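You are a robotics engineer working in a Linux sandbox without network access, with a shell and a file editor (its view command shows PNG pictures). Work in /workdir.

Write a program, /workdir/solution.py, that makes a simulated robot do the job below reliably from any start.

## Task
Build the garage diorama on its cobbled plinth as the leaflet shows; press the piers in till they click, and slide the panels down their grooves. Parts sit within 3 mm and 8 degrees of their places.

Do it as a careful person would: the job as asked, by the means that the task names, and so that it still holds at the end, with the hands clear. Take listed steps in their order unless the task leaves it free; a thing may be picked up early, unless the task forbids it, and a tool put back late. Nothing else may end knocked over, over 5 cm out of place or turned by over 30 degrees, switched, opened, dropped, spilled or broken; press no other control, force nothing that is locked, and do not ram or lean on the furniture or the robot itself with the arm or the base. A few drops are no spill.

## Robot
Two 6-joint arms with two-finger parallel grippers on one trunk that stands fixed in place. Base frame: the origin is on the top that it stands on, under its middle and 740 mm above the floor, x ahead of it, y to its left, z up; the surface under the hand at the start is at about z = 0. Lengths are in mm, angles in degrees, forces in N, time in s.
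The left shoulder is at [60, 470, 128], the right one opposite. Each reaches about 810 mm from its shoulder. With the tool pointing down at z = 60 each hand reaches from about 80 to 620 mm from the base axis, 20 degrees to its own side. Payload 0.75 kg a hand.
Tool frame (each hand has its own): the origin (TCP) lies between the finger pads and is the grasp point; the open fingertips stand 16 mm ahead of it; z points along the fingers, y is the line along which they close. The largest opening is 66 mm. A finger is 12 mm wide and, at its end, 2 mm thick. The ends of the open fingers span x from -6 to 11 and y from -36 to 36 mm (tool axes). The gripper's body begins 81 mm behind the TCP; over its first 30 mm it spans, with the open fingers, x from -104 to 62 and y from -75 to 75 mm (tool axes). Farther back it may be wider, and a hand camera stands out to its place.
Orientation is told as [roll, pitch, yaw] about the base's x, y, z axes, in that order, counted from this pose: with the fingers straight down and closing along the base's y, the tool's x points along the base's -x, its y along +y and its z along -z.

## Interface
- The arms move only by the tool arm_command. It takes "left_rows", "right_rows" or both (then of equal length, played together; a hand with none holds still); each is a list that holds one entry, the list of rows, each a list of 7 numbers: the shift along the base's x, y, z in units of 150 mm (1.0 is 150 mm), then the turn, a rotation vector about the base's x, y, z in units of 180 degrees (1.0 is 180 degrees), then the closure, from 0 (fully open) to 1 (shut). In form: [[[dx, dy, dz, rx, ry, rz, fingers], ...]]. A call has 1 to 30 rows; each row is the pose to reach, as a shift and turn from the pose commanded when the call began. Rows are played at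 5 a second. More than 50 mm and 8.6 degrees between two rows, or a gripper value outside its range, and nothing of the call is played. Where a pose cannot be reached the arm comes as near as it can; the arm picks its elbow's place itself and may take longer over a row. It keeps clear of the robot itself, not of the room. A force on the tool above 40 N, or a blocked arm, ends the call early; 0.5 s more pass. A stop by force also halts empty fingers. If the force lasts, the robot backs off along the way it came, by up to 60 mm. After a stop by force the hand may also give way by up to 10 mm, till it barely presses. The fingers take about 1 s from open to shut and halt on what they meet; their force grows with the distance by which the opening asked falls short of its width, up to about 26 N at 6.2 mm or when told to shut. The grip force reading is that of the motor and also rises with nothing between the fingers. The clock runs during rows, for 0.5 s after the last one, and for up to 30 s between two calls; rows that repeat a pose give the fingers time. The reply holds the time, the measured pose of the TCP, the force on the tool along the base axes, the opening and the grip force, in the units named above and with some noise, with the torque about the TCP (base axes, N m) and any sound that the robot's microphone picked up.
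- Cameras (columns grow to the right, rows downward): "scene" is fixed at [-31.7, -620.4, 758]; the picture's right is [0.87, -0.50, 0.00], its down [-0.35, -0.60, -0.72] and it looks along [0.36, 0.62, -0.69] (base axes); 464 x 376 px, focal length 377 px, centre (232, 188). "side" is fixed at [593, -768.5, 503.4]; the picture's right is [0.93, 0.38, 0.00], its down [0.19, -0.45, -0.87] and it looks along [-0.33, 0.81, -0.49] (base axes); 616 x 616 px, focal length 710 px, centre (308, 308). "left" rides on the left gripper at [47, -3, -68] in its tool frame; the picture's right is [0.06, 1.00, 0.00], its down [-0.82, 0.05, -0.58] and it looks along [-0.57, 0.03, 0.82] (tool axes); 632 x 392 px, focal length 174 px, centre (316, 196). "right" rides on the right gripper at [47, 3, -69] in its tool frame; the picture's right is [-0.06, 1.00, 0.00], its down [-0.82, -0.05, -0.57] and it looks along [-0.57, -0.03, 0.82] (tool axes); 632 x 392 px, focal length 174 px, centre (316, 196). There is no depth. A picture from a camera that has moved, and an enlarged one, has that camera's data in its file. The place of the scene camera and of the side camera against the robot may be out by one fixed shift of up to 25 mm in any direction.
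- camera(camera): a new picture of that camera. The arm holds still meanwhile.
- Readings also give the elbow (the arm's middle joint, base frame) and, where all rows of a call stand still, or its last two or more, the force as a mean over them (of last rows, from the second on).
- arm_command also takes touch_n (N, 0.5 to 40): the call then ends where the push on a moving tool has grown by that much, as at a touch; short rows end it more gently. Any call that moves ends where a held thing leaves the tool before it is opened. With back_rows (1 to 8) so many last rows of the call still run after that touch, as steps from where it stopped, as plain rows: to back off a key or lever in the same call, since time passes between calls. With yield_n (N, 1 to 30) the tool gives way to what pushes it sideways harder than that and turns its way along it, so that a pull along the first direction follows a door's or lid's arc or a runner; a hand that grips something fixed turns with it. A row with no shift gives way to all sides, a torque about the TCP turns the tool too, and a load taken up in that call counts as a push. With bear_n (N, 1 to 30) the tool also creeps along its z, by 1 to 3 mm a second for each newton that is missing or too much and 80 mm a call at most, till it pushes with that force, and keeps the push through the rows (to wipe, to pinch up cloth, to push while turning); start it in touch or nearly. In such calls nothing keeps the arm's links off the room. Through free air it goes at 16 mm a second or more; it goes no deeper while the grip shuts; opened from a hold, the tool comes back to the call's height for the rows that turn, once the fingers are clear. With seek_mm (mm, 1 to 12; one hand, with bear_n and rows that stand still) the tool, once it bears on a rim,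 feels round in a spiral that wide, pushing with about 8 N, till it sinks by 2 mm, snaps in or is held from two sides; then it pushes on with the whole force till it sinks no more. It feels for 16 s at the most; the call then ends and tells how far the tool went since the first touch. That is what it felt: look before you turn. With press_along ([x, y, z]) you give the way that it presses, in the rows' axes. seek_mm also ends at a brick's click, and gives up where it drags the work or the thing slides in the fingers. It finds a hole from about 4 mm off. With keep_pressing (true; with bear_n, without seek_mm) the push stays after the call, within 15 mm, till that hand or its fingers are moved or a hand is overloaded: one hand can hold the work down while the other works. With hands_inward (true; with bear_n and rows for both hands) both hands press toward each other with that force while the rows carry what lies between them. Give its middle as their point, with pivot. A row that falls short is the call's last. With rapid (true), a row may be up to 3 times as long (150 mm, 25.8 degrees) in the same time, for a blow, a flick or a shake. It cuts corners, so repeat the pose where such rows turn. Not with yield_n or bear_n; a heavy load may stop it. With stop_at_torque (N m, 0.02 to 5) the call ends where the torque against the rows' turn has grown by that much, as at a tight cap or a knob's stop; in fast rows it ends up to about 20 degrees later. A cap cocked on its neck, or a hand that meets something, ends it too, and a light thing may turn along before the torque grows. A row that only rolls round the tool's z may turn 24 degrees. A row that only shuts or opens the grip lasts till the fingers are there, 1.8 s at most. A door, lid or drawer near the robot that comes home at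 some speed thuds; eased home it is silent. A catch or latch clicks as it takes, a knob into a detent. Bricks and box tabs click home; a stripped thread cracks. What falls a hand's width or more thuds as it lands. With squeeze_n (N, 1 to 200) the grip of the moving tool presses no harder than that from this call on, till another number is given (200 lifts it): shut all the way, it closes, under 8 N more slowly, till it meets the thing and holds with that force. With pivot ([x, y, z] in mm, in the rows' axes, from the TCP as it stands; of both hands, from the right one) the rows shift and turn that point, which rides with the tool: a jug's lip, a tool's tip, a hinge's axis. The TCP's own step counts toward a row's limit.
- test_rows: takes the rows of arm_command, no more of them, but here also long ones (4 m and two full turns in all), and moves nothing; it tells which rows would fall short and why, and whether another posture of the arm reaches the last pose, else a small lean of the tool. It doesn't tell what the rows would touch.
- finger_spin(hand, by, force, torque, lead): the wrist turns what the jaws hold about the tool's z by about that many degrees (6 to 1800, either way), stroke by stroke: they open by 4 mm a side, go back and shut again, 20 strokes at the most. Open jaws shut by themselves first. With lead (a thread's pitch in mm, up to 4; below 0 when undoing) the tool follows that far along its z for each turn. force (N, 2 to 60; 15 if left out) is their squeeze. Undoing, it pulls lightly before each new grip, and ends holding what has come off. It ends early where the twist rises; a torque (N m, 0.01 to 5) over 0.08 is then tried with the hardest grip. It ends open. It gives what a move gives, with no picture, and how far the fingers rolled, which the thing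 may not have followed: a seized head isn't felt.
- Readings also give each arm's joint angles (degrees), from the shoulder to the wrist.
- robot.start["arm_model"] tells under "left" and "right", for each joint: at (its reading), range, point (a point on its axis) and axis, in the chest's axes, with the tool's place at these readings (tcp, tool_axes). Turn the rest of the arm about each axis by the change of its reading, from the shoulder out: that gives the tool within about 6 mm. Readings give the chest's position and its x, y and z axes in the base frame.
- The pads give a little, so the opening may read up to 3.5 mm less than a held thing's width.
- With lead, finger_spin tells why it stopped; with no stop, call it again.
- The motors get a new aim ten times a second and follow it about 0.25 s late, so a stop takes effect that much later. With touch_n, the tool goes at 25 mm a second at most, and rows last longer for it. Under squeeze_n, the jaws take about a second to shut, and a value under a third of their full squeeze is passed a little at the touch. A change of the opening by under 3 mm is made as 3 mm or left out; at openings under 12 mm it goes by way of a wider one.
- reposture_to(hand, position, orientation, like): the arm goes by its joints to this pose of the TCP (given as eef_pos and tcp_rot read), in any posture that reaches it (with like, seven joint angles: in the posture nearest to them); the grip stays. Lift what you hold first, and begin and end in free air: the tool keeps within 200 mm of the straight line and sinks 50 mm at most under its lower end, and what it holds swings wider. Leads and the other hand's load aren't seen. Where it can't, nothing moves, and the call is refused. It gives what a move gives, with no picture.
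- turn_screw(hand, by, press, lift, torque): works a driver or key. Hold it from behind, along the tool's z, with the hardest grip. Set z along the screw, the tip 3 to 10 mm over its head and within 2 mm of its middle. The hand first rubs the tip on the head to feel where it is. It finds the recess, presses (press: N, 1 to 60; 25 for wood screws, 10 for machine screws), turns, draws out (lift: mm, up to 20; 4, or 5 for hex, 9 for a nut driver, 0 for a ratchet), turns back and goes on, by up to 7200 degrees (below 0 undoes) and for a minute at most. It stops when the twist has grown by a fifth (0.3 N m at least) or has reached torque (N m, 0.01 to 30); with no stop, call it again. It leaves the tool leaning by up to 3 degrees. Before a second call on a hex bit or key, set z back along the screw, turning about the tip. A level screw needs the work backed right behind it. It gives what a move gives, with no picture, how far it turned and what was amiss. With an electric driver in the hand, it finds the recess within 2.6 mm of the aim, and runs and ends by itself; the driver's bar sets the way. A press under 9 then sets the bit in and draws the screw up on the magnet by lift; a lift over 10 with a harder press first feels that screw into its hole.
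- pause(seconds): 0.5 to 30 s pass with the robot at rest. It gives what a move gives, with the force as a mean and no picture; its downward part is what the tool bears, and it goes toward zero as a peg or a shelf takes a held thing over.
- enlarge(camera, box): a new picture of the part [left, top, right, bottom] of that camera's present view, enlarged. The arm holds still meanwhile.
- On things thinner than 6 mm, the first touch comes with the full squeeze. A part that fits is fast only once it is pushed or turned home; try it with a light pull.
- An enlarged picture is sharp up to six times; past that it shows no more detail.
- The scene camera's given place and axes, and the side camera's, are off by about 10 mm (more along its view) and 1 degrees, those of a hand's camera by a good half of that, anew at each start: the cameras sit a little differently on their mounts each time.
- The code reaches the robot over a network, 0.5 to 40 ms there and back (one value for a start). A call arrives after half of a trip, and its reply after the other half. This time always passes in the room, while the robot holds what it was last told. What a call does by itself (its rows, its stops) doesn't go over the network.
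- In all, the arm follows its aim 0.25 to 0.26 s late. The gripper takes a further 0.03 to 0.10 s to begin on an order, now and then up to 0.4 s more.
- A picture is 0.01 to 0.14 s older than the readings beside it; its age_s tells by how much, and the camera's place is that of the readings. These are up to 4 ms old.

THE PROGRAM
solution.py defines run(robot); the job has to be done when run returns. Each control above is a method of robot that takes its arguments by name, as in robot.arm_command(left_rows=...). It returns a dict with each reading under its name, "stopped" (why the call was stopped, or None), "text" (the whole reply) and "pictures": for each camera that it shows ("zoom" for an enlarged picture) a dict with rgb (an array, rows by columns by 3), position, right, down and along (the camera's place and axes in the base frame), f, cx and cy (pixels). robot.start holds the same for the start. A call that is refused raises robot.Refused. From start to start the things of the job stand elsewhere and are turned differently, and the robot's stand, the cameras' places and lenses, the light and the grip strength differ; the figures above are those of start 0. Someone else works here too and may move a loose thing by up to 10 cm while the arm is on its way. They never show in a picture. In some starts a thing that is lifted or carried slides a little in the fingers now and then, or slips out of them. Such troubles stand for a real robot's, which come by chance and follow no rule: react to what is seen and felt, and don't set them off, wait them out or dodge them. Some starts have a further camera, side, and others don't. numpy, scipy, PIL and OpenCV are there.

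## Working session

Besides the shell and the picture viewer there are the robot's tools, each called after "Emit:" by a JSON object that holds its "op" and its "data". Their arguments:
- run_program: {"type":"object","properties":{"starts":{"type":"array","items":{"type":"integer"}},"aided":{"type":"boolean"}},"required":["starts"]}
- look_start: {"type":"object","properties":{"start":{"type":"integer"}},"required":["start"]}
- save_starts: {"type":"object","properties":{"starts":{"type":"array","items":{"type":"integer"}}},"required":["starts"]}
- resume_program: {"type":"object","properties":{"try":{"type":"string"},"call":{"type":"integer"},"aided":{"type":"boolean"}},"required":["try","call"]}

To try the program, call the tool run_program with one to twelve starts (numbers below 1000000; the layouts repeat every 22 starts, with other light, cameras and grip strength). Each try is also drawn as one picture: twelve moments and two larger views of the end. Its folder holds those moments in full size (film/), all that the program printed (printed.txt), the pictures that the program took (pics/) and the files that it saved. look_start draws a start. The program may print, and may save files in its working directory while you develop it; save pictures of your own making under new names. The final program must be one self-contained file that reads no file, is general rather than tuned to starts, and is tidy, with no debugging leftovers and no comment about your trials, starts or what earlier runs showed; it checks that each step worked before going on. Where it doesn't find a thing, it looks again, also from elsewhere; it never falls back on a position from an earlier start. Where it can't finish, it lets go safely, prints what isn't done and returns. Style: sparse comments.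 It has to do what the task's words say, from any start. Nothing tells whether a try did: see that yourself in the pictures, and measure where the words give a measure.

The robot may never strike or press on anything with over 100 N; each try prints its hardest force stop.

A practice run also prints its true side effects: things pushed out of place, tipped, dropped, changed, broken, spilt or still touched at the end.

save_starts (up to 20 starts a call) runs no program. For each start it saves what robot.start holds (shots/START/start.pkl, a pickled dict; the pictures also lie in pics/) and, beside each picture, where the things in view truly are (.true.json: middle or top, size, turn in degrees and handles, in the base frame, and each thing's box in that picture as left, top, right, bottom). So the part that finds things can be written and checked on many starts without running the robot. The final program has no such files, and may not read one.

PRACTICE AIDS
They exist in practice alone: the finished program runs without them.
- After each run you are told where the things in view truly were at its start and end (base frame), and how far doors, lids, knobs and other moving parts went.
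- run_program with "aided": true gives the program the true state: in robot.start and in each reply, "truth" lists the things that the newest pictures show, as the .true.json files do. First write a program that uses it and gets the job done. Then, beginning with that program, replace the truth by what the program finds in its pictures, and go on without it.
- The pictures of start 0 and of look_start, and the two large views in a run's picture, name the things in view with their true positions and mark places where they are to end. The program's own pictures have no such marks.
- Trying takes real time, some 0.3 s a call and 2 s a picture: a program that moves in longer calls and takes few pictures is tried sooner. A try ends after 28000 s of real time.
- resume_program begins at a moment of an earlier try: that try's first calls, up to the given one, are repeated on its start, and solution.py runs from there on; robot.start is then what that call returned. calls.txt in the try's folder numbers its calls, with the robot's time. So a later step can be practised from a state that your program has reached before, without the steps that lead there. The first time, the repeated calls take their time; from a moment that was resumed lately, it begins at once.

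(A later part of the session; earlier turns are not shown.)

```bash
cd /workdir && ls && wc -l src/*.py dev/*.py && cat build.sh && cat src/m0_base.py src/m1_kit.py
```

```text
build.sh
dev
e1.py
e2.py
e3.py
e4.py
e5.py
kin0.py
kinl.py
lib0.py
mont.py
pics
poses6.pkl
runs
shots
solution.py
src
start0
t1.py
t2.py
t3.py
t4.py
t5.py
t6.py
t7.py
t8.py
t9.py
tab.py
v
vis0.py
vis1.py
   95 src/m0_base.py
  148 src/m1_kit.py
  219 src/m2_view.py
  110 src/m3_fit.py
  262 src/m4_arm.py
  154 src/m5_find.py
  213 src/m6_plan.py
    9 dev/_state.py
   28 dev/d1.py
   17 dev/d2.py
   20 dev/d3.py
   42 dev/d4.py
   38 dev/d5.py
   21 dev/d6.py
    9 dev/d7.py
   11 dev/embed.py
    5 dev/g1.py
   29 dev/hook.py
   56 dev/lib.py
    9 dev/t_a.py
   15 dev/t_find.py
   20 dev/t_fit.py
    4 dev/t_k.py
    8 dev/t_mat.py
   12 dev/t_mat2.py
    9 dev/t_mount.py
   29 dev/t_res.py
   16 dev/t_srv.py
   16 dev/t_srv2.py
   14 dev/truth.py
   27 dev/util.py
 1665 total
#!/bin/bash
# usage: build.sh [dev files...]
cd /workdir
cat src/m*.py "$@" > solution.py && python3 -c "import ast;ast.parse(open('solution.py').read())" && wc -l solution.py
"""Builds the garage diorama with two arms. Lengths are in mm, angles in radians.

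All places are measured in the frame of the cutting mat: the origin lies on the table under
its middle and x runs along its short side, away from the robot.
"""
import functools
import itertools
import math

import cv2
import numpy as np
from scipy import ndimage
from scipy.optimize import least_squares
from scipy.spatial import ConvexHull
from scipy.spatial.transform import Rotation

DEG = math.pi / 180
X, Y, Z = np.eye(3)


class Trouble(Exception):
    """A step did not work."""


def norm(v):
    return np.linalg.norm(v, axis=-1)


def unit(v):
    v = np.asarray(v, float)
    return v / np.maximum(norm(v), 1e-12)[..., None]


def rot(vector):
    return cv2.Rodrigues(np.asarray(vector, float))[0]


def rotvec(R):
    return Rotation.from_matrix(R).as_rotvec()


def rot_y(a):
    c, s = math.cos(a), math.sin(a)
    return np.array([[c, 0, s], [0, 1, 0], [-s, 0, c]])


def rot_z(a):
    c, s = math.cos(a), math.sin(a)
    return np.array([[c, -s, 0], [s, c, 0], [0, 0, 1]])


def pose(t=(0, 0, 0), R=None):
    T = np.eye(4)
    T[:3, 3] = t
    if R is not None:
        T[:3, :3] = R
    return T


def inv(T):
    return pose(-T[:3, 3] @ T[:3, :3], T[:3, :3].T)


def apply(T, points):
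    return np.asarray(points, float) @ T[:3, :3].T + T[:3, 3]


def shifted(T, by):
    return pose(T[:3, 3] + by, T[:3, :3])


def nudged(T, twist, about=None):
    """T shifted by twist[:3] and turned by twist[3:] about a point (its origin if left out)."""
    about = T[:3, 3] if about is None else about
    R = rot(twist[3:])
    return pose(about + R @ (T[:3, 3] - about) + twist[:3], R @ T[:3, :3])


def gap(A, B):
    """The twist that takes B to A."""
    return np.r_[A[:3, 3] - B[:3, 3], rotvec(A[:3, :3] @ B[:3, :3].T)]


def squared_up(M):
    u, _, vt = np.linalg.svd(np.asarray(M, float))
    return u @ vt


def heading(T):
    return math.atan2(T[1, 0], T[0, 0])


def pointing(yaw, tilt=0.0, roll=0.0):
    """Tool axes: down, camera behind the fingers as seen along yaw, wrist leant back by tilt."""
    return rot_z(yaw) @ rot(X * roll) @ rot_y(math.pi - tilt)


BRICK, BLUE, GREEN, BLACK, PALE, SLATE, HOLE, ANY, HAND_PAINT = range(9)


def box(wide, long, low, high, paint, x=0.0, y=0.0):
    return np.array(list(itertools.product((x - wide / 2, x + wide / 2), (y - long / 2, y + long / 2),
                                           (low, high)))), paint


def turned(profile, paint, x=0.0, y=0.0):
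    """A round solid from (diameter, height) pairs."""
    angles = np.arange(12) * math.pi / 6
    return np.array([[x + d / 2 * math.cos(a), y + d / 2 * math.sin(a), z] for d, z in profile for a in angles]), paint


def gable(wide, long, low, eaves, ridge, paint, y=0.0):
    return np.r_[box(wide, long, low, eaves, paint, 0, y)[0], [[0, y - long / 2, ridge], [0, y + long / 2, ridge]]], paint


class Shape:
    """A union of painted convex solids."""

    def __init__(self, solids):
        self.solids = solids
        self.paints = np.array([paint for _, paint in solids])
        self.corners = np.concatenate([corners for corners, _ in solids])
        self.middle = (self.corners.min(0) + self.corners.max(0)) / 2
        self.radius = norm(self.corners - self.middle).max()
        planes, marks = [], []
        for corners, _ in solids:
            hull = ConvexHull(corners)
            planes.append(np.unique(hull.equations.round(5) + 0.0, axis=0))
            for i, k in itertools.product(range(len(hull.simplices)), range(3)):
                j = hull.neighbors[i, k]
                if j > i and hull.equations[i, :3] @ hull.equations[j, :3] < 0.9999:
                    a, b = corners[np.delete(hull.simplices[i], k)]
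                    count = int(1.3 * norm(b - a) ** 0.6) + 1
                    marks += [[a + (b - a) * (n + 0.5) / count, unit(b - a), *hull.equations[[i, j], :3]]
                              for n in range(count)]
        self.planes = np.concatenate(planes)
        self.owner = np.repeat(np.arange(len(solids)), [len(p) for p in planes])
        self.first = np.searchsorted(self.owner, np.arange(len(solids)))
        self.marks = np.array(marks)

    def outside(self, points):
        """About how far points lie outside each solid."""
        return np.maximum.reduceat(points @ self.planes[:, :3].T + self.planes[:, 3], self.first, -1)

    def cast(self, T, origin, rays):
        """Distance, paint and normal of what unit rays meet first when the shape stands at T."""
        origin, rays = apply(inv(T), origin), rays @ T[:3, :3]
        reach, paint, normal = np.full(len(rays), np.inf), np.full(len(rays), ANY), np.zeros((len(rays), 3))
        near = np.flatnonzero(norm(np.cross(rays, self.middle - origin)) < self.radius)
        if len(near):
            slope = rays[near] @ self.planes[:, :3].T + 1e-12
            t = -(self.planes[:, :3] @ origin + self.planes[:, 3]) / slope
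            entries = np.where(slope < 0, t, -np.inf)
            enter = np.maximum.reduceat(entries, self.first, 1)
            enter[(enter < 0) | (enter > np.minimum.reduceat(np.where(slope > 0, t, np.inf), self.first, 1))] = np.inf
            solid = enter.argmin(1)
            face = np.where(self.owner == solid[:, None], entries, -np.inf).argmax(1)
            reach[near], normal[near] = enter.min(1), self.planes[face, :3] @ T[:3, :3].T
            paint[near] = np.where(reach[near] < np.inf, self.paints[solid], ANY)
        return reach, paint, normal

    def filled(self, step, margin=0.0):
        """A lattice of points over the shape's bounding box."""
        low, high = self.corners.min(0) - margin, self.corners.max(0) + margin
        counts = np.ceil((high - low) / step).astype(int)
        return low + (np.indices(counts).reshape(3, -1).T + 0.5) * (high - low) / counts


class Kind(Shape):
    """A sort of part: its origin lies under its middle as it stands."""

    def __init__(self, name, solids, turns, holds, play, lying=False):
        super().__init__(solids)
        self.name, self.turns, self.holds, self.play = name, turns, holds, np.array(play)
        self.rests = [np.eye(3)] + [rot_y(math.pi / 2)] * lying
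        self.height = self.corners[:, 2].max()


def pier(name, height):
    solids = [box(16, 16, 0, 8, PALE), box(16, 16, 8, height - 4, BRICK), box(16, 16, height - 4, height, PALE)]
    holds = [(X, 16, (height - 9) * Z, 0, 130), (X, 16, height / 2 * Z, 50, 130)]
    return Kind(name, solids, 4, holds, (1.2, 1.2, 8), True)


def panel(name, long, high, trim, windows=()):
    for y in windows:
        trim = trim + [box(4.1, 22, 28, 54, ANY, 0, y), box(5.6, 26, 25, 28, PALE, 0, y), box(5.6, 26, 54, 57, PALE, 0, y)]
    return Kind(name, [box(4, long, 0, high, BRICK)] + trim, 2, [(X, 4, (high - 8) * Z, 0, 60)], (0.55, 1.5, long / 2))


# A hold is a closing direction, the width there, its place and the least and greatest lean of the hand.
TALL_PIER, SHORT_PIER = pier("tall pier", 76), pier("short pier", 44)
DOOR = panel("door panel", 100, 68, [box(4.1, 60, 0, 52, GREEN), box(5, 68, 52, 61, PALE)])
LONG_WINDOW = panel("long window panel", 100, 68, [], (-22, 22))
SHORT_WINDOW = panel("short window panel", 70, 68, [], (0,))
YARD_WALL = panel("yard panel", 70, 36, [box(5.4, 60, 34, 36.6, PALE)])
ROOF = Kind("roof", [box(102, 132, 0, 6, ANY), gable(112, 138, 6, 6.5, 31, SLATE),
                     box(16, 42, 27, 41, PALE, 0, 12), gable(22, 46, 41, 42, 46, SLATE, 12),
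                     box(20, 20, 25, 38, BRICK, 0, -42), box(13.6, 13.6, 37, 38.05, HOLE, 0, -42)],
            1, [(s * X, 22, (0, 12, 41), 0, 60) for s in (1, -1)], (0.8, 0.8, 60))
CHIMNEY = Kind("chimney", [box(13, 13, 0, 24, BRICK), box(15, 15, 24, 26.5, PALE), turned([(6.5, 26.5), (6.5, 34)], BRICK)],
               4, [(X, 13, 18 * Z, 0, 130)], (1.2, 1.2, 7), True)
DRUM = Kind("drum", [turned([(16.7, 0), (16.7, 26)], BLUE)], 24, [(X, 16.4, 18.5 * Z, 0, 130)], (1.2, 1.2, 0), True)
PUMP = Kind("pump", [box(13, 18, 0, 49, BRICK), box(13.6, 12, 33, 44, PALE), turned([(11, 49), (11, 58), (4.5, 62)], PALE)],
            2, [(Y, 18, 39 * Z, 0, 130), (X, 13, 39 * Z, 0, 130)], (1.2, 1.2, 9), True)
LANTERN = Kind("lantern", [turned([(13, 0), (13, 25), (4.2, 29)], BLACK), turned([(4.2, 29), (4.2, 87)], BLACK),
                           turned([(7, 87), (10, 99)], PALE), turned([(15, 99), (15, 100), (1, 106)], BLACK)],
               24, [(X, 13, 20 * Z, 35, 130), (X, 4.2, 52 * Z, 30, 130)], (1.2, 1.2, 0), True)

PLINTH_TOP = 29.0
SOCKET = 8.0
PIER_SPOTS = [(65, 0), (65, 110), (-15, 0), (-15, 110), (65, -80), (-15, -80)]
DRUM_SPOTS, PUMP_SPOT, LANTERN_SPOT = [(22, -40), (-55, -112)], (-60, 12), (-62, 122)
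PLINTH = Shape([box(180, 290, 5, 21, ANY), box(174, 284, 21, PLINTH_TOP, PALE), box(13.6, 18.6, 21, 29.05, HOLE, *PUMP_SPOT)]
               + [box(16.6, 16.6, 21, 29.05, HOLE, *spot) for spot in PIER_SPOTS]
               + [turned([(17.7, 21), (17.7, 29.05)], HOLE, *spot) for spot in DRUM_SPOTS]
               + [turned([(14.2, 21), (14.2, 29.05)], HOLE, *LANTERN_SPOT)])


def finger(opening, side):
    sections = [(16, -3, 7.5, 2), (-10, -12, 16.5, 10), (-30, -20, 24, 20), (-45, -26, 30, 26), (-70, -20, 20, 27)]
    return np.array([[(x - 2) * (1 - y / 60) + 2, side * (opening / 2 + y), z] for z, back, front, thick in sections
                     for x in (back, front) for y in (0, thick)]), HAND_PAINT


@functools.lru_cache(None)
def hand_shape(opening):
    """Fingers, rail, camera, housing and wrist, in the tool's frame."""
    return Shape([finger(opening, 1), finger(opening, -1), box(40, 152, -102, -72, HAND_PAINT),
                  box(24, 44, -95, -72, HAND_PAINT, 53), box(85, 54, -140, -88, HAND_PAINT, -82.5),
                  box(80, 70, -200, -102, HAND_PAINT)])


class Thing:
    """A shape at a pose."""

    def __init__(self, shape, T):
        self.shape, self.T = shape, T
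        self.fit = 0.0

    @property
    def middle(self):
        return apply(self.T, self.shape.middle)
```

```bash
cd /workdir && cat src/m2_view.py src/m3_fit.py
```

```text
MAT_HALF = np.array([165.0, 430.0])
MAT_TOP = 5.0
GRID = 20.0
GRID_HALF = np.array([150.0, 400.0])


class View:
    """A picture with its camera's place T (camera to mat frame)."""

    def __init__(self, picture, camera):
        self.camera = camera
        self.rgb = np.ascontiguousarray(picture["rgb"])
        self.f = float(picture["f"])
        self.c = np.array([picture["cx"], picture["cy"]], float) - 0.5
        axes = np.array([picture["right"], picture["down"], picture["along"]], float).T
        self.told = pose(picture["position"], squared_up(axes))
        self.T = self.told.copy()
        self.size = np.array(self.rgb.shape[1::-1])
        self.grey = np.zeros(2)
        self.level = float(np.log(np.percentile(self.rgb[::4, ::4].mean(2), 85) + 6))
        self.q = self.hand = None

    def blurred(self, sigma):
        image = self.rgb.astype(np.float32)
        return cv2.GaussianBlur(image, (0, 0), sigma) if sigma > 0.5 else image

    def rays(self, uv):
        return np.c_[(np.asarray(uv, float) - self.c) / self.f, np.ones(len(uv))]

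    def project(self, points):
        p = (np.asarray(points, float) - self.T[:3, 3]) @ self.T[:3, :3]
        return p[..., :2] / np.maximum(p[..., 2:], 1e-3) * self.f + self.c

    def inside(self, uv, margin=0):
        return ((uv >= margin) & (uv <= self.size - 1 - margin)).all(-1)

    def on_plane(self, uv, z):
        """Where pixels meet the level z, and the sine of the rays' dip."""
        d = unit(self.rays(uv) @ self.T[:3, :3].T)
        dip = np.maximum(-d[:, 2], 1e-3)
        return self.T[:3, 3] + d * ((self.T[2, 3] - z) / dip)[:, None], dip

    def lattice(self, step):
        u, v = np.meshgrid(*(np.arange(step // 2, n, step) for n in self.size))
        return np.c_[u.ravel(), v.ravel()]

    def clear(self):
        """A mask of the pixels that the hand leaves free."""
        rays = unit(self.rays(self.lattice(4)) @ self.T[:3, :3].T)
        free = self.hand.shape.cast(self.hand.T, self.T[:3, 3], rays)[0] == np.inf
        free = cv2.erode(free.reshape((self.size[1] + 1) // 4, -1).astype(np.float32), np.ones((3, 3)))
        return cv2.resize(free, self.size.tolist())

    def tones(self, rgb):
        """Redness and blueness against the mat's colour, and brightness; all logarithmic."""
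        log = np.log(np.asarray(rgb, np.float32) + 6)
        return (log[..., 0] - log[..., 1] - self.grey[0], log[..., 2] - log[..., 1] - self.grey[1],
                log.mean(-1))


def mat_colour(views):
    """The commonest colour beside thin bright lines on the table, which is the mat's."""
    tones = []
    for view in views:
        smooth = cv2.medianBlur(view.rgb, 7)
        uv = grid_points(view, smooth.min(2) > 45)[0]
        u, v = np.round(uv[view.on_plane(uv, MAT_TOP)[1] > 0.6]).astype(int).T
        tones.append(np.column_stack(view.tones(smooth[v, u])[:2]) + view.grey)
    tones = np.concatenate(tones)
    tones = tones[tones[:, 1] - tones[:, 0] > -0.25]
    if len(tones) < 200:
        return None
    tones = tones[::len(tones) // 1000 + 1]
    near = norm(tones[:, None] - tones) < 0.04
    return np.median(tones[near[near.sum(1).argmax()]], 0)


def mat_and_wood(view):
    red, blue, light = view.tones(cv2.blur(view.rgb, (5, 5)))
    mat = (np.hypot(red, blue) < 0.085) & (light > 4.1)
    level = np.median(light[mat]) if mat.any() else 4.7
    mat &= (light > level - 0.55) & (light < level + 0.45)
    wood = (red > 0.17) & (red < 0.45) & (blue < -0.3) & (light > level - 0.1)
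    return mat, wood


def grid_points(view, mask):
    """Middles of thin bright lines within the mask, and their normals."""
    image = np.log(view.rgb.astype(np.float32).mean(2) + 8)
    sigma = 1.1
    x = np.arange(-4, 5.0)
    k0 = np.exp(-x * x / 2 / sigma ** 2)
    k0 /= k0.sum()
    k1 = x * k0 / sigma ** 2
    k2 = (x * x / sigma ** 2 - 1) * k0 / sigma ** 2
    k2 -= k2.sum() * k0
    gx, gy, xx, yy, xy = (cv2.sepFilter2D(image, -1, a, b)
                          for a, b in ((k1, k0), (k0, k1), (k2, k0), (k0, k2), (k1, k1)))
    spread = np.hypot((xx - yy) / 2, xy)
    ridge = np.maximum(spread - (xx + yy) / 2, 1e-6)
    valley = cv2.dilate(spread + (xx + yy) / 2, np.ones((7, 7)))
    a, b, total = (cv2.GaussianBlur(ridge * m, (0, 0), 2.5) for m in (yy - xx, -2 * xy, 2 * spread))
    angle = 0.5 * np.arctan2(b, a)
    nx, ny = np.cos(angle), np.sin(angle)
    offset = (gx * nx + gy * ny) / ridge
    good = ((ridge > 0.007) & (np.abs(offset) < 0.55) & (np.hypot(a, b) > 0.75 * total)
            & (valley < ridge + 0.003) & (cv2.erode(mask.astype(np.uint8), np.ones((5, 5))) > 0))
    good[:4] = good[-4:] = good[:, :4] = good[:, -4:] = False
    v, u = np.nonzero(good)
    normal = np.c_[nx[good], ny[good]]
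    return np.c_[u, v] + normal * offset[good][:, None], normal


def snap_to_grid(T, rays, axis, f, scales):
    """Refines a camera's place so that rays meet the nearest grid lines across their axis."""
    index = np.arange(len(rays))
    for scale in scales:
        R, t = T[:3, :3], T[:3, 3]
        d = rays @ R.T
        line = t + d * ((MAT_TOP - t[2]) / d[:, 2:])
        line[index, axis] = np.round((line[index, axis] - GRID_HALF[axis]) / GRID) * GRID + GRID_HALF[axis]
        p = (line - t) @ R
        flat = p[:, :2] / p[:, 2:]
        along = np.eye(3)[1 - axis] @ R
        normal = unit((along[:, :2] - flat * along[:, 2:])[:, ::-1] * [-1, 1])
        miss = f * ((flat - rays[:, :2]) * normal).sum(1)
        g = np.c_[normal, -(normal * flat).sum(1)] * (f / p[:, 2:]) @ R.T
        J = np.c_[-g, np.cross(g, line - t)]
        weight = 1 / (1 + (miss / scale) ** 2) ** 2
        H = (J.T * weight) @ J + np.diag([0.01] * 3 + [10] * 3)
        T = nudged(T, -np.linalg.solve(H, (J.T * weight) @ miss))
    return T, miss, H


def place_by_grid(view, reach=0.12):
    """The camera's place as the mat's grid gives it, up to whole squares, and its covariance."""
    uv, normal = grid_points(view, mat_and_wood(view)[0])
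    spot, dip = view.on_plane(uv, MAT_TOP)
    use = np.flatnonzero((dip > 0.45) & (np.abs(spot[:, :2]) < MAT_HALF + 30).all(1))
    if len(use) < 150:
        return None
    use = use[::len(use) // 2500 + 1]
    rays = view.rays(uv[use])
    planes = unit(np.cross(rays, np.c_[-normal[use, 1], normal[use, 0], np.zeros(len(use))]))
    R = view.T[:3, :3]
    for scale in (reach, 0.7 * reach, 0.05, 0.04, 0.03, 0.03, 0.03):
        world = planes @ R.T
        along = (np.abs(world[:, 1]) < np.abs(world[:, 0])).astype(int)
        miss = world[np.arange(len(world)), along]
        J = np.cross(world, np.eye(3)[along])
        weighted = J.T / (1 + (miss / scale) ** 2) ** 2
        pull = weighted @ miss + 0.5 * rotvec(R @ view.T[:3, :3].T)
        R = rot(-np.linalg.solve(weighted @ J + 0.5 * np.eye(3), pull)) @ R
    keep = np.abs(miss) < 0.06
    rays, axis = rays[keep], 1 - along[keep]
    if min((axis == 0).sum(), (axis == 1).sum()) < 40:
        return None
    heights = (view.T[2, 3] - MAT_TOP) * np.exp(np.linspace(-reach, reach, 49))
    zoom = view.f / 174
    for lean in ((0, 0, 0), (1, 0, 0), (-1, 0, 0), (0, 1, 0), (0, -1, 0)):
        turned = rot(1.2 * DEG * np.array(lean)) @ R
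        d, k = unit(rays[::3] @ turned.T), axis[::3]
        slope = -d[np.arange(len(d)), k] / d[:, 2]
        waves = np.exp(2j * np.pi * heights[:, None] * slope / GRID) * d[:, 2] ** 2
        sums = np.c_[waves[:, k == 0].sum(1), waves[:, k == 1].sum(1)]
        best = np.abs(sums).sum(1).argmax()
        phase = GRID_HALF - np.angle(sums[best]) / (2 * np.pi) * GRID
        xy = phase + np.round((view.T[:2, 3] - phase) / GRID) * GRID
        T, miss, H = snap_to_grid(pose([*xy, MAT_TOP + heights[best]], turned), rays, axis, view.f,
                                  (3 * zoom, 2 * zoom, 1.5 * zoom, zoom, 0.7 * zoom, 0.5, 0.4, 0.4))
        if min((np.abs(miss[axis == k]) < 0.7).mean() for k in (0, 1)) > 0.75:
            return T, np.linalg.inv(H) * 0.6
    return None


def surface_samples(view, step):
    """Table points that look like mat (+1) or like bare wood (-1)."""
    mat, wood = mat_and_wood(view)
    uv = view.lattice(step)
    spot, dip = view.on_plane(uv, MAT_TOP)
    sign = mat[uv[:, 1], uv[:, 0]].astype(int) - wood[uv[:, 1], uv[:, 0]]
    use = (sign != 0) & (dip > 0.35)
    return spot[use, :2], sign[use]


def find_mat(views):
    """The mat's rough place in the frame that the views are given in."""
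    cell, span = 5.0, 1000.0
    n = int(2 * span / cell)
    spots, signs = (np.concatenate(a) for a in zip(*(surface_samples(v, 2) for v in views)))
    best = (-np.inf, None)
    for yaw in np.arange(-40, 41, 2) * DEG:
        index = np.floor((spots @ rot_z(yaw)[:2, :2] + span) / cell).astype(int)
        use = ((index >= 0) & (index < n)).all(1)
        votes = np.zeros((n, n), np.float32)
        np.add.at(votes, tuple(index[use].T), signs[use])
        votes = np.sign(votes)
        window = (2 * MAT_HALF / cell).astype(int)
        score = ndimage.uniform_filter(votes, window, mode="constant")
        ring = ndimage.uniform_filter(votes, window + 16, mode="constant") * np.prod((window + 16) / window)
        score = 2 * score - ring
        i = np.unravel_index(score.argmax(), score.shape)
        if score[i] > best[0]:
            best = (score[i], pose(rot_z(yaw) @ [*(np.array(i) * cell - span), 0], rot_z(yaw)))
    return best[1]


def whole_squares(views):
    """The shift by whole grid squares that best puts the mat's border where the views show it."""
    spots, signs = (np.concatenate(a) for a in zip(*(surface_samples(v, 3) for v in views)))

    def misfit(shift):
        out = (np.abs(spots + shift) - MAT_HALF).max(1)
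        return ((out > 2) & (out < 45) & (signs > 0)).sum() + ((out < -2) & (signs < 0)).sum()

    shifts = [GRID * np.array(s) for s in itertools.product(range(-5, 6), repeat=2)]
    return min(shifts, key=lambda s: misfit(s) + 0.01 * s @ s)


PROFILE = np.arange(-15, 16)


def likeness(view, rgb):
    """How much colours look like each paint, from 0 to 1."""
    red, blue, light = view.tones(rgb)
    light = light - view.level
    plain = (0.3 - np.hypot(red - 0.05, blue + 0.05)) / 0.15
    scores = [np.minimum((red - 0.15) / 0.15, (red + 0.8 * blue - 0.01) / 0.12),
              (blue - red - 0.2) / 0.2,
              np.minimum((-red - blue - 0.15) / 0.15, (0.05 - red) / 0.1),
              np.minimum(plain, (-light - 0.45) / 0.4),
              np.minimum.reduce([(red - blue - 0.06) / 0.07, (0.56 - red + blue) / 0.15, (light + 1.6) / 0.6]),
              np.minimum((0.15 - np.hypot(red, blue - 0.02)) / 0.08, (light + 1.5) / 0.4),
              (-light - 0.2) / 0.4, np.ones_like(red), np.ones_like(red)]
    return np.clip(np.stack(scores, -1), 0, 1)


def first_hits(things, origin, rays):
    reach, paint, normal = (np.array(a) for a in zip(*(t.shape.cast(t.T, origin, rays) for t in things)))
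    nearest = reach.argmin(0), np.arange(len(rays))
    return reach[nearest], paint[nearest], normal[nearest]


def outline(thing, view, others):
    """Points of a thing's edges that a view should show, their normals in it, the paints beside them, weights."""
    eye, marks = view.T[:3, 3], thing.shape.marks @ thing.T[:3, :3].T
    points = marks[:, 0] + thing.T[:3, 3]
    rays = unit(points - eye)
    front = (marks[:, 2:] * rays[:, None]).sum(2) < 0
    sharp = (marks[:, 2] * marks[:, 3]).sum(1) < 0.8
    across = np.cross(rays, marks[:, 1])
    keep = (np.where(sharp, front.any(1), front.sum(1) == 1) & (norm(across) > 0.2)
            & (rays @ view.T[:3, 2] > 0.3) & view.inside(view.project(points), 3))
    points, tangent, across = points[keep], marks[keep, 1], unit(across[keep])
    reach = norm(points - eye)
    aside = across * np.maximum(0.2, reach / view.f)[:, None]
    sides = [first_hits([thing, view.hand, *others], eye, unit(points + s * aside - eye)) for s in (-1, 1)]
    (near_a, paint_a, normal_a), (near_b, paint_b, normal_b) = sides
    slack = 1 + 5 * norm(aside)
    jump = np.maximum(near_a, near_b) > reach + 2 * slack
    weight = np.where((paint_a != paint_b), 1, 0.3 * (jump | ((normal_a * normal_b).sum(1) < 0.8)))
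    keep = (weight > 0) & (np.minimum(near_a, near_b) > reach - slack) & (np.maximum(paint_a, paint_b) < HAND_PAINT)
    uv = view.project(points)
    normal = unit((view.project(points + 0.1 * tangent) - uv)[:, ::-1] * [1, -1])
    normal *= np.sign(((view.project(points + aside) - uv) * normal).sum(1))[:, None]
    return points[keep], normal[keep], np.c_[paint_a, paint_b][keep], weight[keep]


def edge_profiles(view, uv, normal, paints, step):
    """Across each edge: the picture's gradient, and how well it suits the paints."""
    image = view.blurred(0.45 * step)
    spots = (uv[:, None] + step * PROFILE[:, None] * normal[:, None]).astype(np.float32)
    along = (step * normal[:, None, ::-1] * [1, -1]).astype(np.float32)
    rgb = np.mean([cv2.remap(image, spots + k * along, None, cv2.INTER_LINEAR, borderMode=cv2.BORDER_REPLICATE)
                   for k in (-1, 0, 1)], 0)
    slope = norm(np.gradient(rgb, axis=1))
    like = likeness(view, rgb)
    a, b = (np.take_along_axis(like, paints[:, k, None, None], 2)[..., 0] for k in (0, 1))
    before, after = (np.clip(np.arange(len(PROFILE)) + k, 0, len(PROFILE) - 1) for k in (-2, 2))
    shade = np.log(rgb.mean(2) + 6)
    dark = np.isin(paints, (BLACK, HOLE)) @ [1, -1]
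    suits = a[:, before] * b[:, after] * np.clip(1 + dark[:, None] * (shade[:, after] - shade[:, before] - 0.25 * dark[:, None]) * 4, 0, 1)
    own = (paints[:, :1] != paints[:, 1:]) * np.maximum((paints[:, :1] < BLACK) * a[:, after], (paints[:, 1:] < BLACK) * b[:, before])
    strength = slope / (slope + 2 + 0.05 * rgb.mean(2))
    return slope, strength * (0.1 + 0.9 * suits) * (1 - 0.5 * own)


def fit(thing, views, spread, others=(), frame=None, levels=(1, 0.3, 0, 0)):
    """Moves a thing till its edges meet those in the views; spread is in the frame's axes (mm and degrees)."""
    frame = pose(thing.middle) if frame is None else frame
    basis = np.kron(np.eye(2), frame[:3, :3]) * spread * np.repeat([1, DEG], 3)
    start, x, chance = thing.T, np.zeros(6), np.random.default_rng(0)
    for level in levels:
        rows, centre = [], frame[:3, 3] + basis[:3] @ x
        for view in views:
            points, normal, paints, weight = outline(thing, view, others)
            if len(points) < 4:
                continue
            uv = view.project(points)
            pull = np.stack([((view.project(points + 0.1 * e) - uv) * normal).sum(1) / 0.1 for e in np.eye(3)], 1)
            J = np.c_[pull, np.cross(points - centre, pull)] @ basis
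            step = max(0.8, level * np.percentile(norm(J), 80) / 5.5)
            slope, score = edge_profiles(view, uv, normal, paints, step)
            noise = np.hypot(0.5, 0.25 * norm(pull) / step) * math.sqrt(1 + weight.sum() / 15)
            rows.append((J / step, slope, score, weight, noise, np.clip(0.3 * norm(pull) / step, 0.9, 3)))
        if not rows:
            thing.fit = 0.0
            return thing
        J, slope, score, weight, noise, slack = (np.concatenate(a) for a in zip(*rows))
        index, move = np.arange(len(J)), np.zeros(6)
        if level:
            wide = np.pad(ndimage.maximum_filter1d(score, 2, 1) + score, ((0, 0), (1, 1))) / 2
            for scale in (1, 0.4, 0.15):
                tries = move + level * scale * chance.normal(size=(900, 6)) * (np.arange(900) > 0)[:, None]
                cells = np.clip(np.rint(tries @ J.T).astype(int) - PROFILE[0] + 1, 0, len(PROFILE) + 1)
                move = tries[(wide[index, cells] @ weight / weight.sum() - 0.004 * norm(x + tries) ** 2).argmax()]
        left, mid, right = slope[:, :-2], slope[:, 1:-1], slope[:, 2:]
        peaks = PROFILE[1:-1] + (right - left) / 2 / np.maximum(2 * mid - left - right, 1e-6)
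        score = score[:, 1:-1] * ((mid >= left) & (mid > right))
        for width in (2, 1.5, 1.2, 1):
            near = score * np.exp(-0.5 * ((peaks - (J @ move)[:, None]) / (width * slack[:, None])) ** 2)
            best = index, near.argmax(1)
            trust = J.T * weight * near[best] / noise ** 2
            move = np.linalg.solve(trust @ J + np.eye(6), trust @ np.clip(peaks[best], -20, 20) - x)
        x = x + move
        thing.T, thing.fit = nudged(start, basis @ x, frame[:3, 3]), weight @ near[best] / (weight.sum() + 3)
    return thing
```

```bash
cd /workdir && cat src/m4_arm.py
```

```text
SHOULDER = np.array([60.0, 470.0, 128.0])
UPPER_ARM = np.array([60.0, 0.0, 300.0])
FOREARM = 300.0
HAND = 199.7
JOINT_LOW = np.array([-170, -100, 16, -170, 14, -171]) * DEG
JOINT_HIGH = np.array([170, 66, 172, 170, 122, 171]) * DEG
DEAD_BAND = np.array([0.12, 0.7, 0.3, 0.15, 0.2, 0.15]) * DEG
SAG = np.array([0, -0.3, -0.3, 0, 0.15, 0]) * DEG
WIDENING = np.array([0.25, 0.45, 0.25, 0.25, 0.25, 0.25])
JOINT_SETS = np.array(list(itertools.product((0, 1), repeat=6))[1:])
STIFFNESS = np.array([250, 265, 227, 100, 100, 50]) * 1000.0
FULL_OPENING = 66.0
READING_NOISE = np.r_[[0.15] * 3, [0.04 * DEG] * 3]
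FINE = np.r_[0.5, 0.5, 1.5, 0.6 * DEG, 0.6 * DEG, 0.4 * DEG]
SHAKE = np.array([0.1, 0.15, 0.25, 0.12, 0.2, 0.15]) * DEG


def forward(q, side, links=False):
    """The tool's pose as seen from the shoulder; with links, also each joint's point and axis."""
    turret = rot_z(side * q[0])
    elbow = turret @ rot_y(q[1]) @ UPPER_ARM
    fore = turret @ rot_y(q[1] + q[2])
    wrist = elbow + fore[:, 2] * FOREARM
    rolled = fore @ rot_z(side * q[3])
    R = rolled @ rot_y(q[4]) @ rot_z(side * q[5])
    T = pose(wrist + R[:, 2] * HAND, R)
    if not links:
        return T
    points = np.array([0 * Z, 0 * Z, elbow, wrist, wrist, wrist])
    axes = np.array([side * Z, turret[:, 1], turret[:, 1], side * fore[:, 2], rolled[:, 1], side * R[:, 2]])
    return T, points, axes


def backward(T, side):
    """Joint angles for poses as seen from the shoulder, elbow up; NaN beyond reach."""
    wrist = T[..., :3, 3] - T[..., :3, 2] * HAND
    x, y, z = np.moveaxis(wrist, -1, 0)
    upper, lean = norm(UPPER_ARM), math.atan2(UPPER_ARM[0], UPPER_ARM[2])
    cosine = (norm(wrist) ** 2 - upper ** 2 - FOREARM ** 2) / (2 * upper * FOREARM)
    bend = np.arccos(np.where(np.abs(cosine) <= 1, cosine, np.nan))
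    turn = np.arctan2(y, x)
    lift = np.arctan2(np.hypot(x, y), z) - lean - np.arctan2(FOREARM * np.sin(bend), upper + FOREARM * cosine)
    c, s, cp, sp = np.cos(turn), np.sin(turn), np.cos(lift + bend + lean), np.sin(lift + bend + lean)
    fore = np.stack([c * cp, s * cp, -sp, -s, c, 0 * c, c * sp, s * sp, cp], -1).reshape(*c.shape, 3, 3)
    W = fore @ T[..., :3, :3]
    return np.stack([side * turn, lift, bend + lean, side * np.arctan2(W[..., 1, 2], W[..., 0, 2]),
                     np.arccos(np.clip(W[..., 2, 2], -1, 1)), side * np.arctan2(W[..., 2, 1], -W[..., 2, 0])], -1)


class Arm:
    """One arm, with a model of where its tool and camera truly are."""

    def __init__(self, robot, name):
        self.robot, self.name = robot, name
        self.side = 1 if name == "right" else -1
        self.shoulder = SHOULDER * [1, -self.side, 1]
        self.closure = 0.0
        self.heard = False
        self.grey = np.zeros(2)
        self.read(robot.start)
        self.aim, self.band = self.q, SAG + np.array([-DEAD_BAND, DEAD_BAND])
        self.lens = View(robot.start["pictures"][name], name)
        self.told_mount = inv(self.reading) @ self.lens.told
        self.base, self.offsets, self.mount = pose(self.shoulder), np.zeros(6), self.told_mount

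    def read(self, reply):
        turn = Rotation.from_euler("xyz", reply[self.name + "_tcp_rot"], degrees=True).as_matrix()
        self.reading = pose(reply[self.name + "_eef_pos"], turn * [-1, 1, -1])
        self.q = self.joints_of(self.reading)
        self.opening = reply[self.name + "_width"]
        self.force = np.array(reply[self.name + "_contact_force"])

    def joints_of(self, reading):
        return backward(shifted(reading, -self.shoulder), self.side)

    def tool(self, q=None):
        return self.base @ forward((self.q if q is None else q) + self.offsets, self.side)

    def joints_for(self, T):
        return backward(inv(self.base) @ T, self.side) - self.offsets

    def solve(self, T):
        """Joint readings that bring the tool to T."""
        q = self.joints_for(T)
        if not ((q > JOINT_LOW) & (q < JOINT_HIGH)).all():
            raise Trouble("the %s arm cannot reach that far" % self.name)
        return q

    def strain(self, poses):
        """A cost that grows toward the joints' limits, the stretched arm and the straight wrist."""
        q = self.joints_for(poses)
        room = np.minimum(q - JOINT_LOW, JOINT_HIGH - q) / DEG
        room[..., 2] = np.minimum(room[..., 2], (q[..., 2] + self.offsets[2] - JOINT_LOW[2]) / DEG)
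        cost = (np.maximum(1 - room / [20, 15, 45, 20, 25, 20], 0) ** 2).sum(-1)
        return np.where((room > [3, 4, 9, 5, 4, 4]).all(-1), 1.5 * cost, np.inf)

    def jacobian(self, point):
        _, points, axes = forward(self.q + self.offsets, self.side, True)
        axes = axes @ self.base[:3, :3].T
        return np.r_[np.cross(axes, point - apply(self.base, points)).T, axes.T]

    def lead(self, way):
        """How far the aims must lie from the joints to move them that way (-1 to 1)."""
        return self.band.mean(0) + way * (self.band[1] - self.band[0]) / 2

    def learn(self, way, short):
        """Shifts and widens the joints' dead bands by what a move fell short."""
        middle = self.band.mean(0) + (1 - WIDENING) * short
        half = (self.band[1] - self.band[0]) / 2 + WIDENING * way * short
        half = np.clip(half, 0.6 * DEAD_BAND, 3 * DEAD_BAND)
        self.band = np.array([middle - half, middle + half])

    def send(self, aims, **options):
        """Plays joint aims as rows."""
        queue = []
        for a, b in zip([self.aim, *aims], aims):
            step = gap(forward(b, self.side), forward(a, self.side))
            count = int(max(norm(step[:3]) / 45, norm(step[3:]) / (7.8 * DEG))) + 1
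            queue += [a + (b - a) * k / count for k in range(1, count + 1)]
        while True:
            now, queue = (queue, []) if len(queue) <= 30 else (queue[:24], queue[24:])
            start = forward(self.aim, self.side)
            steps = [gap(forward(aim, self.side), start) for aim in now]
            rows = [[*(s[:3] / 150).tolist(), *(s[3:] / math.pi).tolist(), self.closure] for s in steps]
            reply = self.robot.arm_command(**{self.name + "_rows": [rows]}, **options)
            self.read(reply)
            self.aim = self.q if reply["stopped"] else now[-1]
            self.heard |= "heard:" in reply["text"]
            if reply["stopped"] or not queue:
                return reply

    def follow(self, path, learn=True, **options):
        """Moves through joint positions, aiming ahead by each joint's dead band."""
        before = np.vstack([self.q, *path[:-1]])
        aims = list(path + self.lead(np.clip((path - before) / (0.05 * DEG), -1, 1)))
        if self.send(aims + aims[-1:], **options)["stopped"]:
            raise Trouble("the %s arm met something" % self.name)
        way = np.trunc(np.clip((path[-1] - before[-1]) / (0.05 * DEG), -1, 1))
        if learn:
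            self.learn(way, 0.5 * np.abs(way) * np.clip(path[-1] - self.q, -3 * DEAD_BAND, 3 * DEAD_BAND))

    def sweep(self, a, b):
        """Joint positions from a to b, a row apart."""
        poses = [self.tool(a + (b - a) * k / 8) for k in range(9)]
        steps = np.array([gap(after, before) for before, after in zip(poses, poses[1:])])
        count = int(8 * max(norm(steps[:, :3]).max() / 34, norm(steps[:, 3:]).max() / (6.5 * DEG))) + 1
        return [a + (b - a) * k / count for k in range(1, count + 1)]

    def swing(self, q):
        """A move by the joints, for free air."""
        self.follow(self.sweep(self.q, q))

    def raised(self, q, by):
        """The joints for a tool so much higher, drawn in toward the shoulder where it must be."""
        T = self.tool(q)
        inward = unit((self.base[:3, 3] - T[:3, 3]) * [1, 1, 0])
        poses = np.array([shifted(T, by * Z + inward * k) for k in np.linspace(0, by, 9)])
        costs = self.strain(poses) + np.linspace(0, 1.5, 9)
        return self.joints_for(poses[costs.argmin()]) if by > 0 and costs.min() < np.inf else q

    def line(self, T, step=15.0, **options):
        """A straight move."""
        start = self.tool()
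        twist = gap(T, start)
        count = int(max(norm(twist[:3]) / step, norm(twist[3:]) / (5 * DEG))) + 1
        self.follow([self.solve(nudged(start, twist * k / count)) for k in range(1, count + 1)], **options)

    def miss(self, T, tip):
        now = self.tool()
        return np.r_[apply(T, tip) - apply(now, tip), gap(T, now)[3:]]

    def drive(self, change, learn=1.0, push=0.0):
        """One short move of some joints; the others rest in the middle of their dead bands."""
        way, before = np.sign(change), self.q
        force = -push * self.jacobian(self.tool()[:3, 3])[2] / STIFFNESS
        self.send([self.q + change + self.lead(way) + force])
        moved = self.q - before
        stuck = way * (way * moved < 0.02 * DEG) * 0.2 * DEAD_BAND
        self.learn(way, learn * (0.35 * np.clip(change - moved, -2 * DEAD_BAND, 2 * DEAD_BAND) + stuck))

    def correction(self, T, tip, within):
        """The change of as few joints as will do, since each joint that moves lands a little off."""
        scale = np.kron(np.eye(2), within[1].T) / within[0][:, None]
        error, J = scale @ self.miss(T, tip), scale @ self.jacobian(apply(self.tool(), tip))
        changes = np.linalg.pinv(J * JOINT_SETS[:, None]) @ error * JOINT_SETS
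        cost = ((error - changes @ J.T) ** 2).sum(1) + JOINT_SETS @ (0.1 + 0.03 * norm(J.T * SHAKE[:, None]) ** 2)
        return np.abs(error).max(), changes[cost.argmin()]

    def settle(self, T, tip=(0, 0, 0), within=FINE, axes=np.eye(3), tries=15):
        """Trims the joints until a point of the tool stands at its place."""
        for attempt in range(tries):
            worst, change = self.correction(T, tip, (within, axes))
            if worst < 1 + max(0, attempt - 6) / 8:
                return True
            self.drive(change)
        return False

    def grip(self, opening, rows=1, **options):
        self.closure = float(np.clip(1 - opening / FULL_OPENING, 0, 1))
        return self.send([self.aim] * rows, **options)

    def view_of(self, picture):
        view = View(picture, self.name)
        view.q = self.joints_of(view.told @ inv(self.told_mount))
        view.hand = Thing(hand_shape(round(min(self.opening + 1, FULL_OPENING))), None)
        return self.place(view)

    def place(self, view):
        view.grey, view.hand.T = self.grey, self.tool(view.q)
        view.T = view.hand.T @ self.mount
        return view

    def look(self):
        return self.view_of(self.robot.camera(camera=self.name)["pictures"][self.name])

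    def look_at(self, points):
        """An enlarged picture of some points."""
        lens = self.lens
        lens.T = self.tool() @ self.mount
        uv = np.clip(lens.project(points), 0, lens.size)
        size = lens.size * np.clip((1.15 * np.ptp(uv, axis=0) / lens.size).max() + 0.04, 1 / 5, 1)
        corner = np.clip((uv.min(0) + uv.max(0) - size) / 2, 0, lens.size - size)
        reply = self.robot.enlarge(camera=self.name, box=[*corner.tolist(), *(corner + size).tolist()])
        return self.view_of(reply["pictures"]["zoom"])

    def calibrate(self, views):
        """Fits the joints' offsets, the camera's mount and the shoulder's place to the mat's grid."""
        found = [(view.q, *place) for view in views for place in [place_by_grid(view)] if place]
        if len(found) < 7:
            raise Trouble("the %s hand's camera does not find the mat's grid" % self.name)
        base, offsets, mount = self.base, self.offsets, self.mount
        spread = np.r_[[4 * DEG] * 6, [6] * 3, [0.7 * DEG] * 3, 60, 60, 8, 0.7 * DEG, 0.7 * DEG, 6 * DEG]
        covers = np.array([cover for _, _, cover in found]) + np.diag(READING_NOISE ** 2)

        def misses(x):
            x = x * spread
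            self.offsets, self.mount, self.base = offsets + x[:6], nudged(mount, x[6:12]), nudged(base, x[12:])
            return np.array([gap(T, self.tool(q) @ self.mount) for q, T, _ in found])

        # The grid repeats, so views count with their place only once their square is certain.
        waiting, squares, x = np.ones(len(found), bool), np.zeros((len(found), 6)), np.zeros(18)
        while True:
            loose = waiting[:, None, None] * np.diag([1e6, 1e6, 0, 0, 0, 0])
            W = np.linalg.cholesky(np.linalg.inv(covers + loose))
            fit = least_squares(lambda x: np.r_[np.einsum("nji,nj->ni", W, misses(x) - squares).ravel(), x], x,
                                loss="soft_l1", f_scale=2, max_nfev=12)
            x = fit.x
            now = misses(x)
            if not waiting.any():
                break
            J = np.stack([(misses(x + 1e-4 * e) - now)[:, :2] / 1e-4 for e in np.eye(18)], -1)
            doubt = np.einsum("nai,ij,naj->n", J, np.linalg.inv(fit.jac.T @ fit.jac), J)
            sure = waiting & (doubt <= max(doubt[waiting].min(), 4))
            squares[sure, :2] = np.round(now[sure, :2] / GRID) * GRID
            waiting &= ~sure
        left_over = now - squares
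        self.base = shifted(self.base, np.r_[whole_squares([self.place(view) for view in views]), 0])
        for view in views:
            self.place(view)
        return left_over
```

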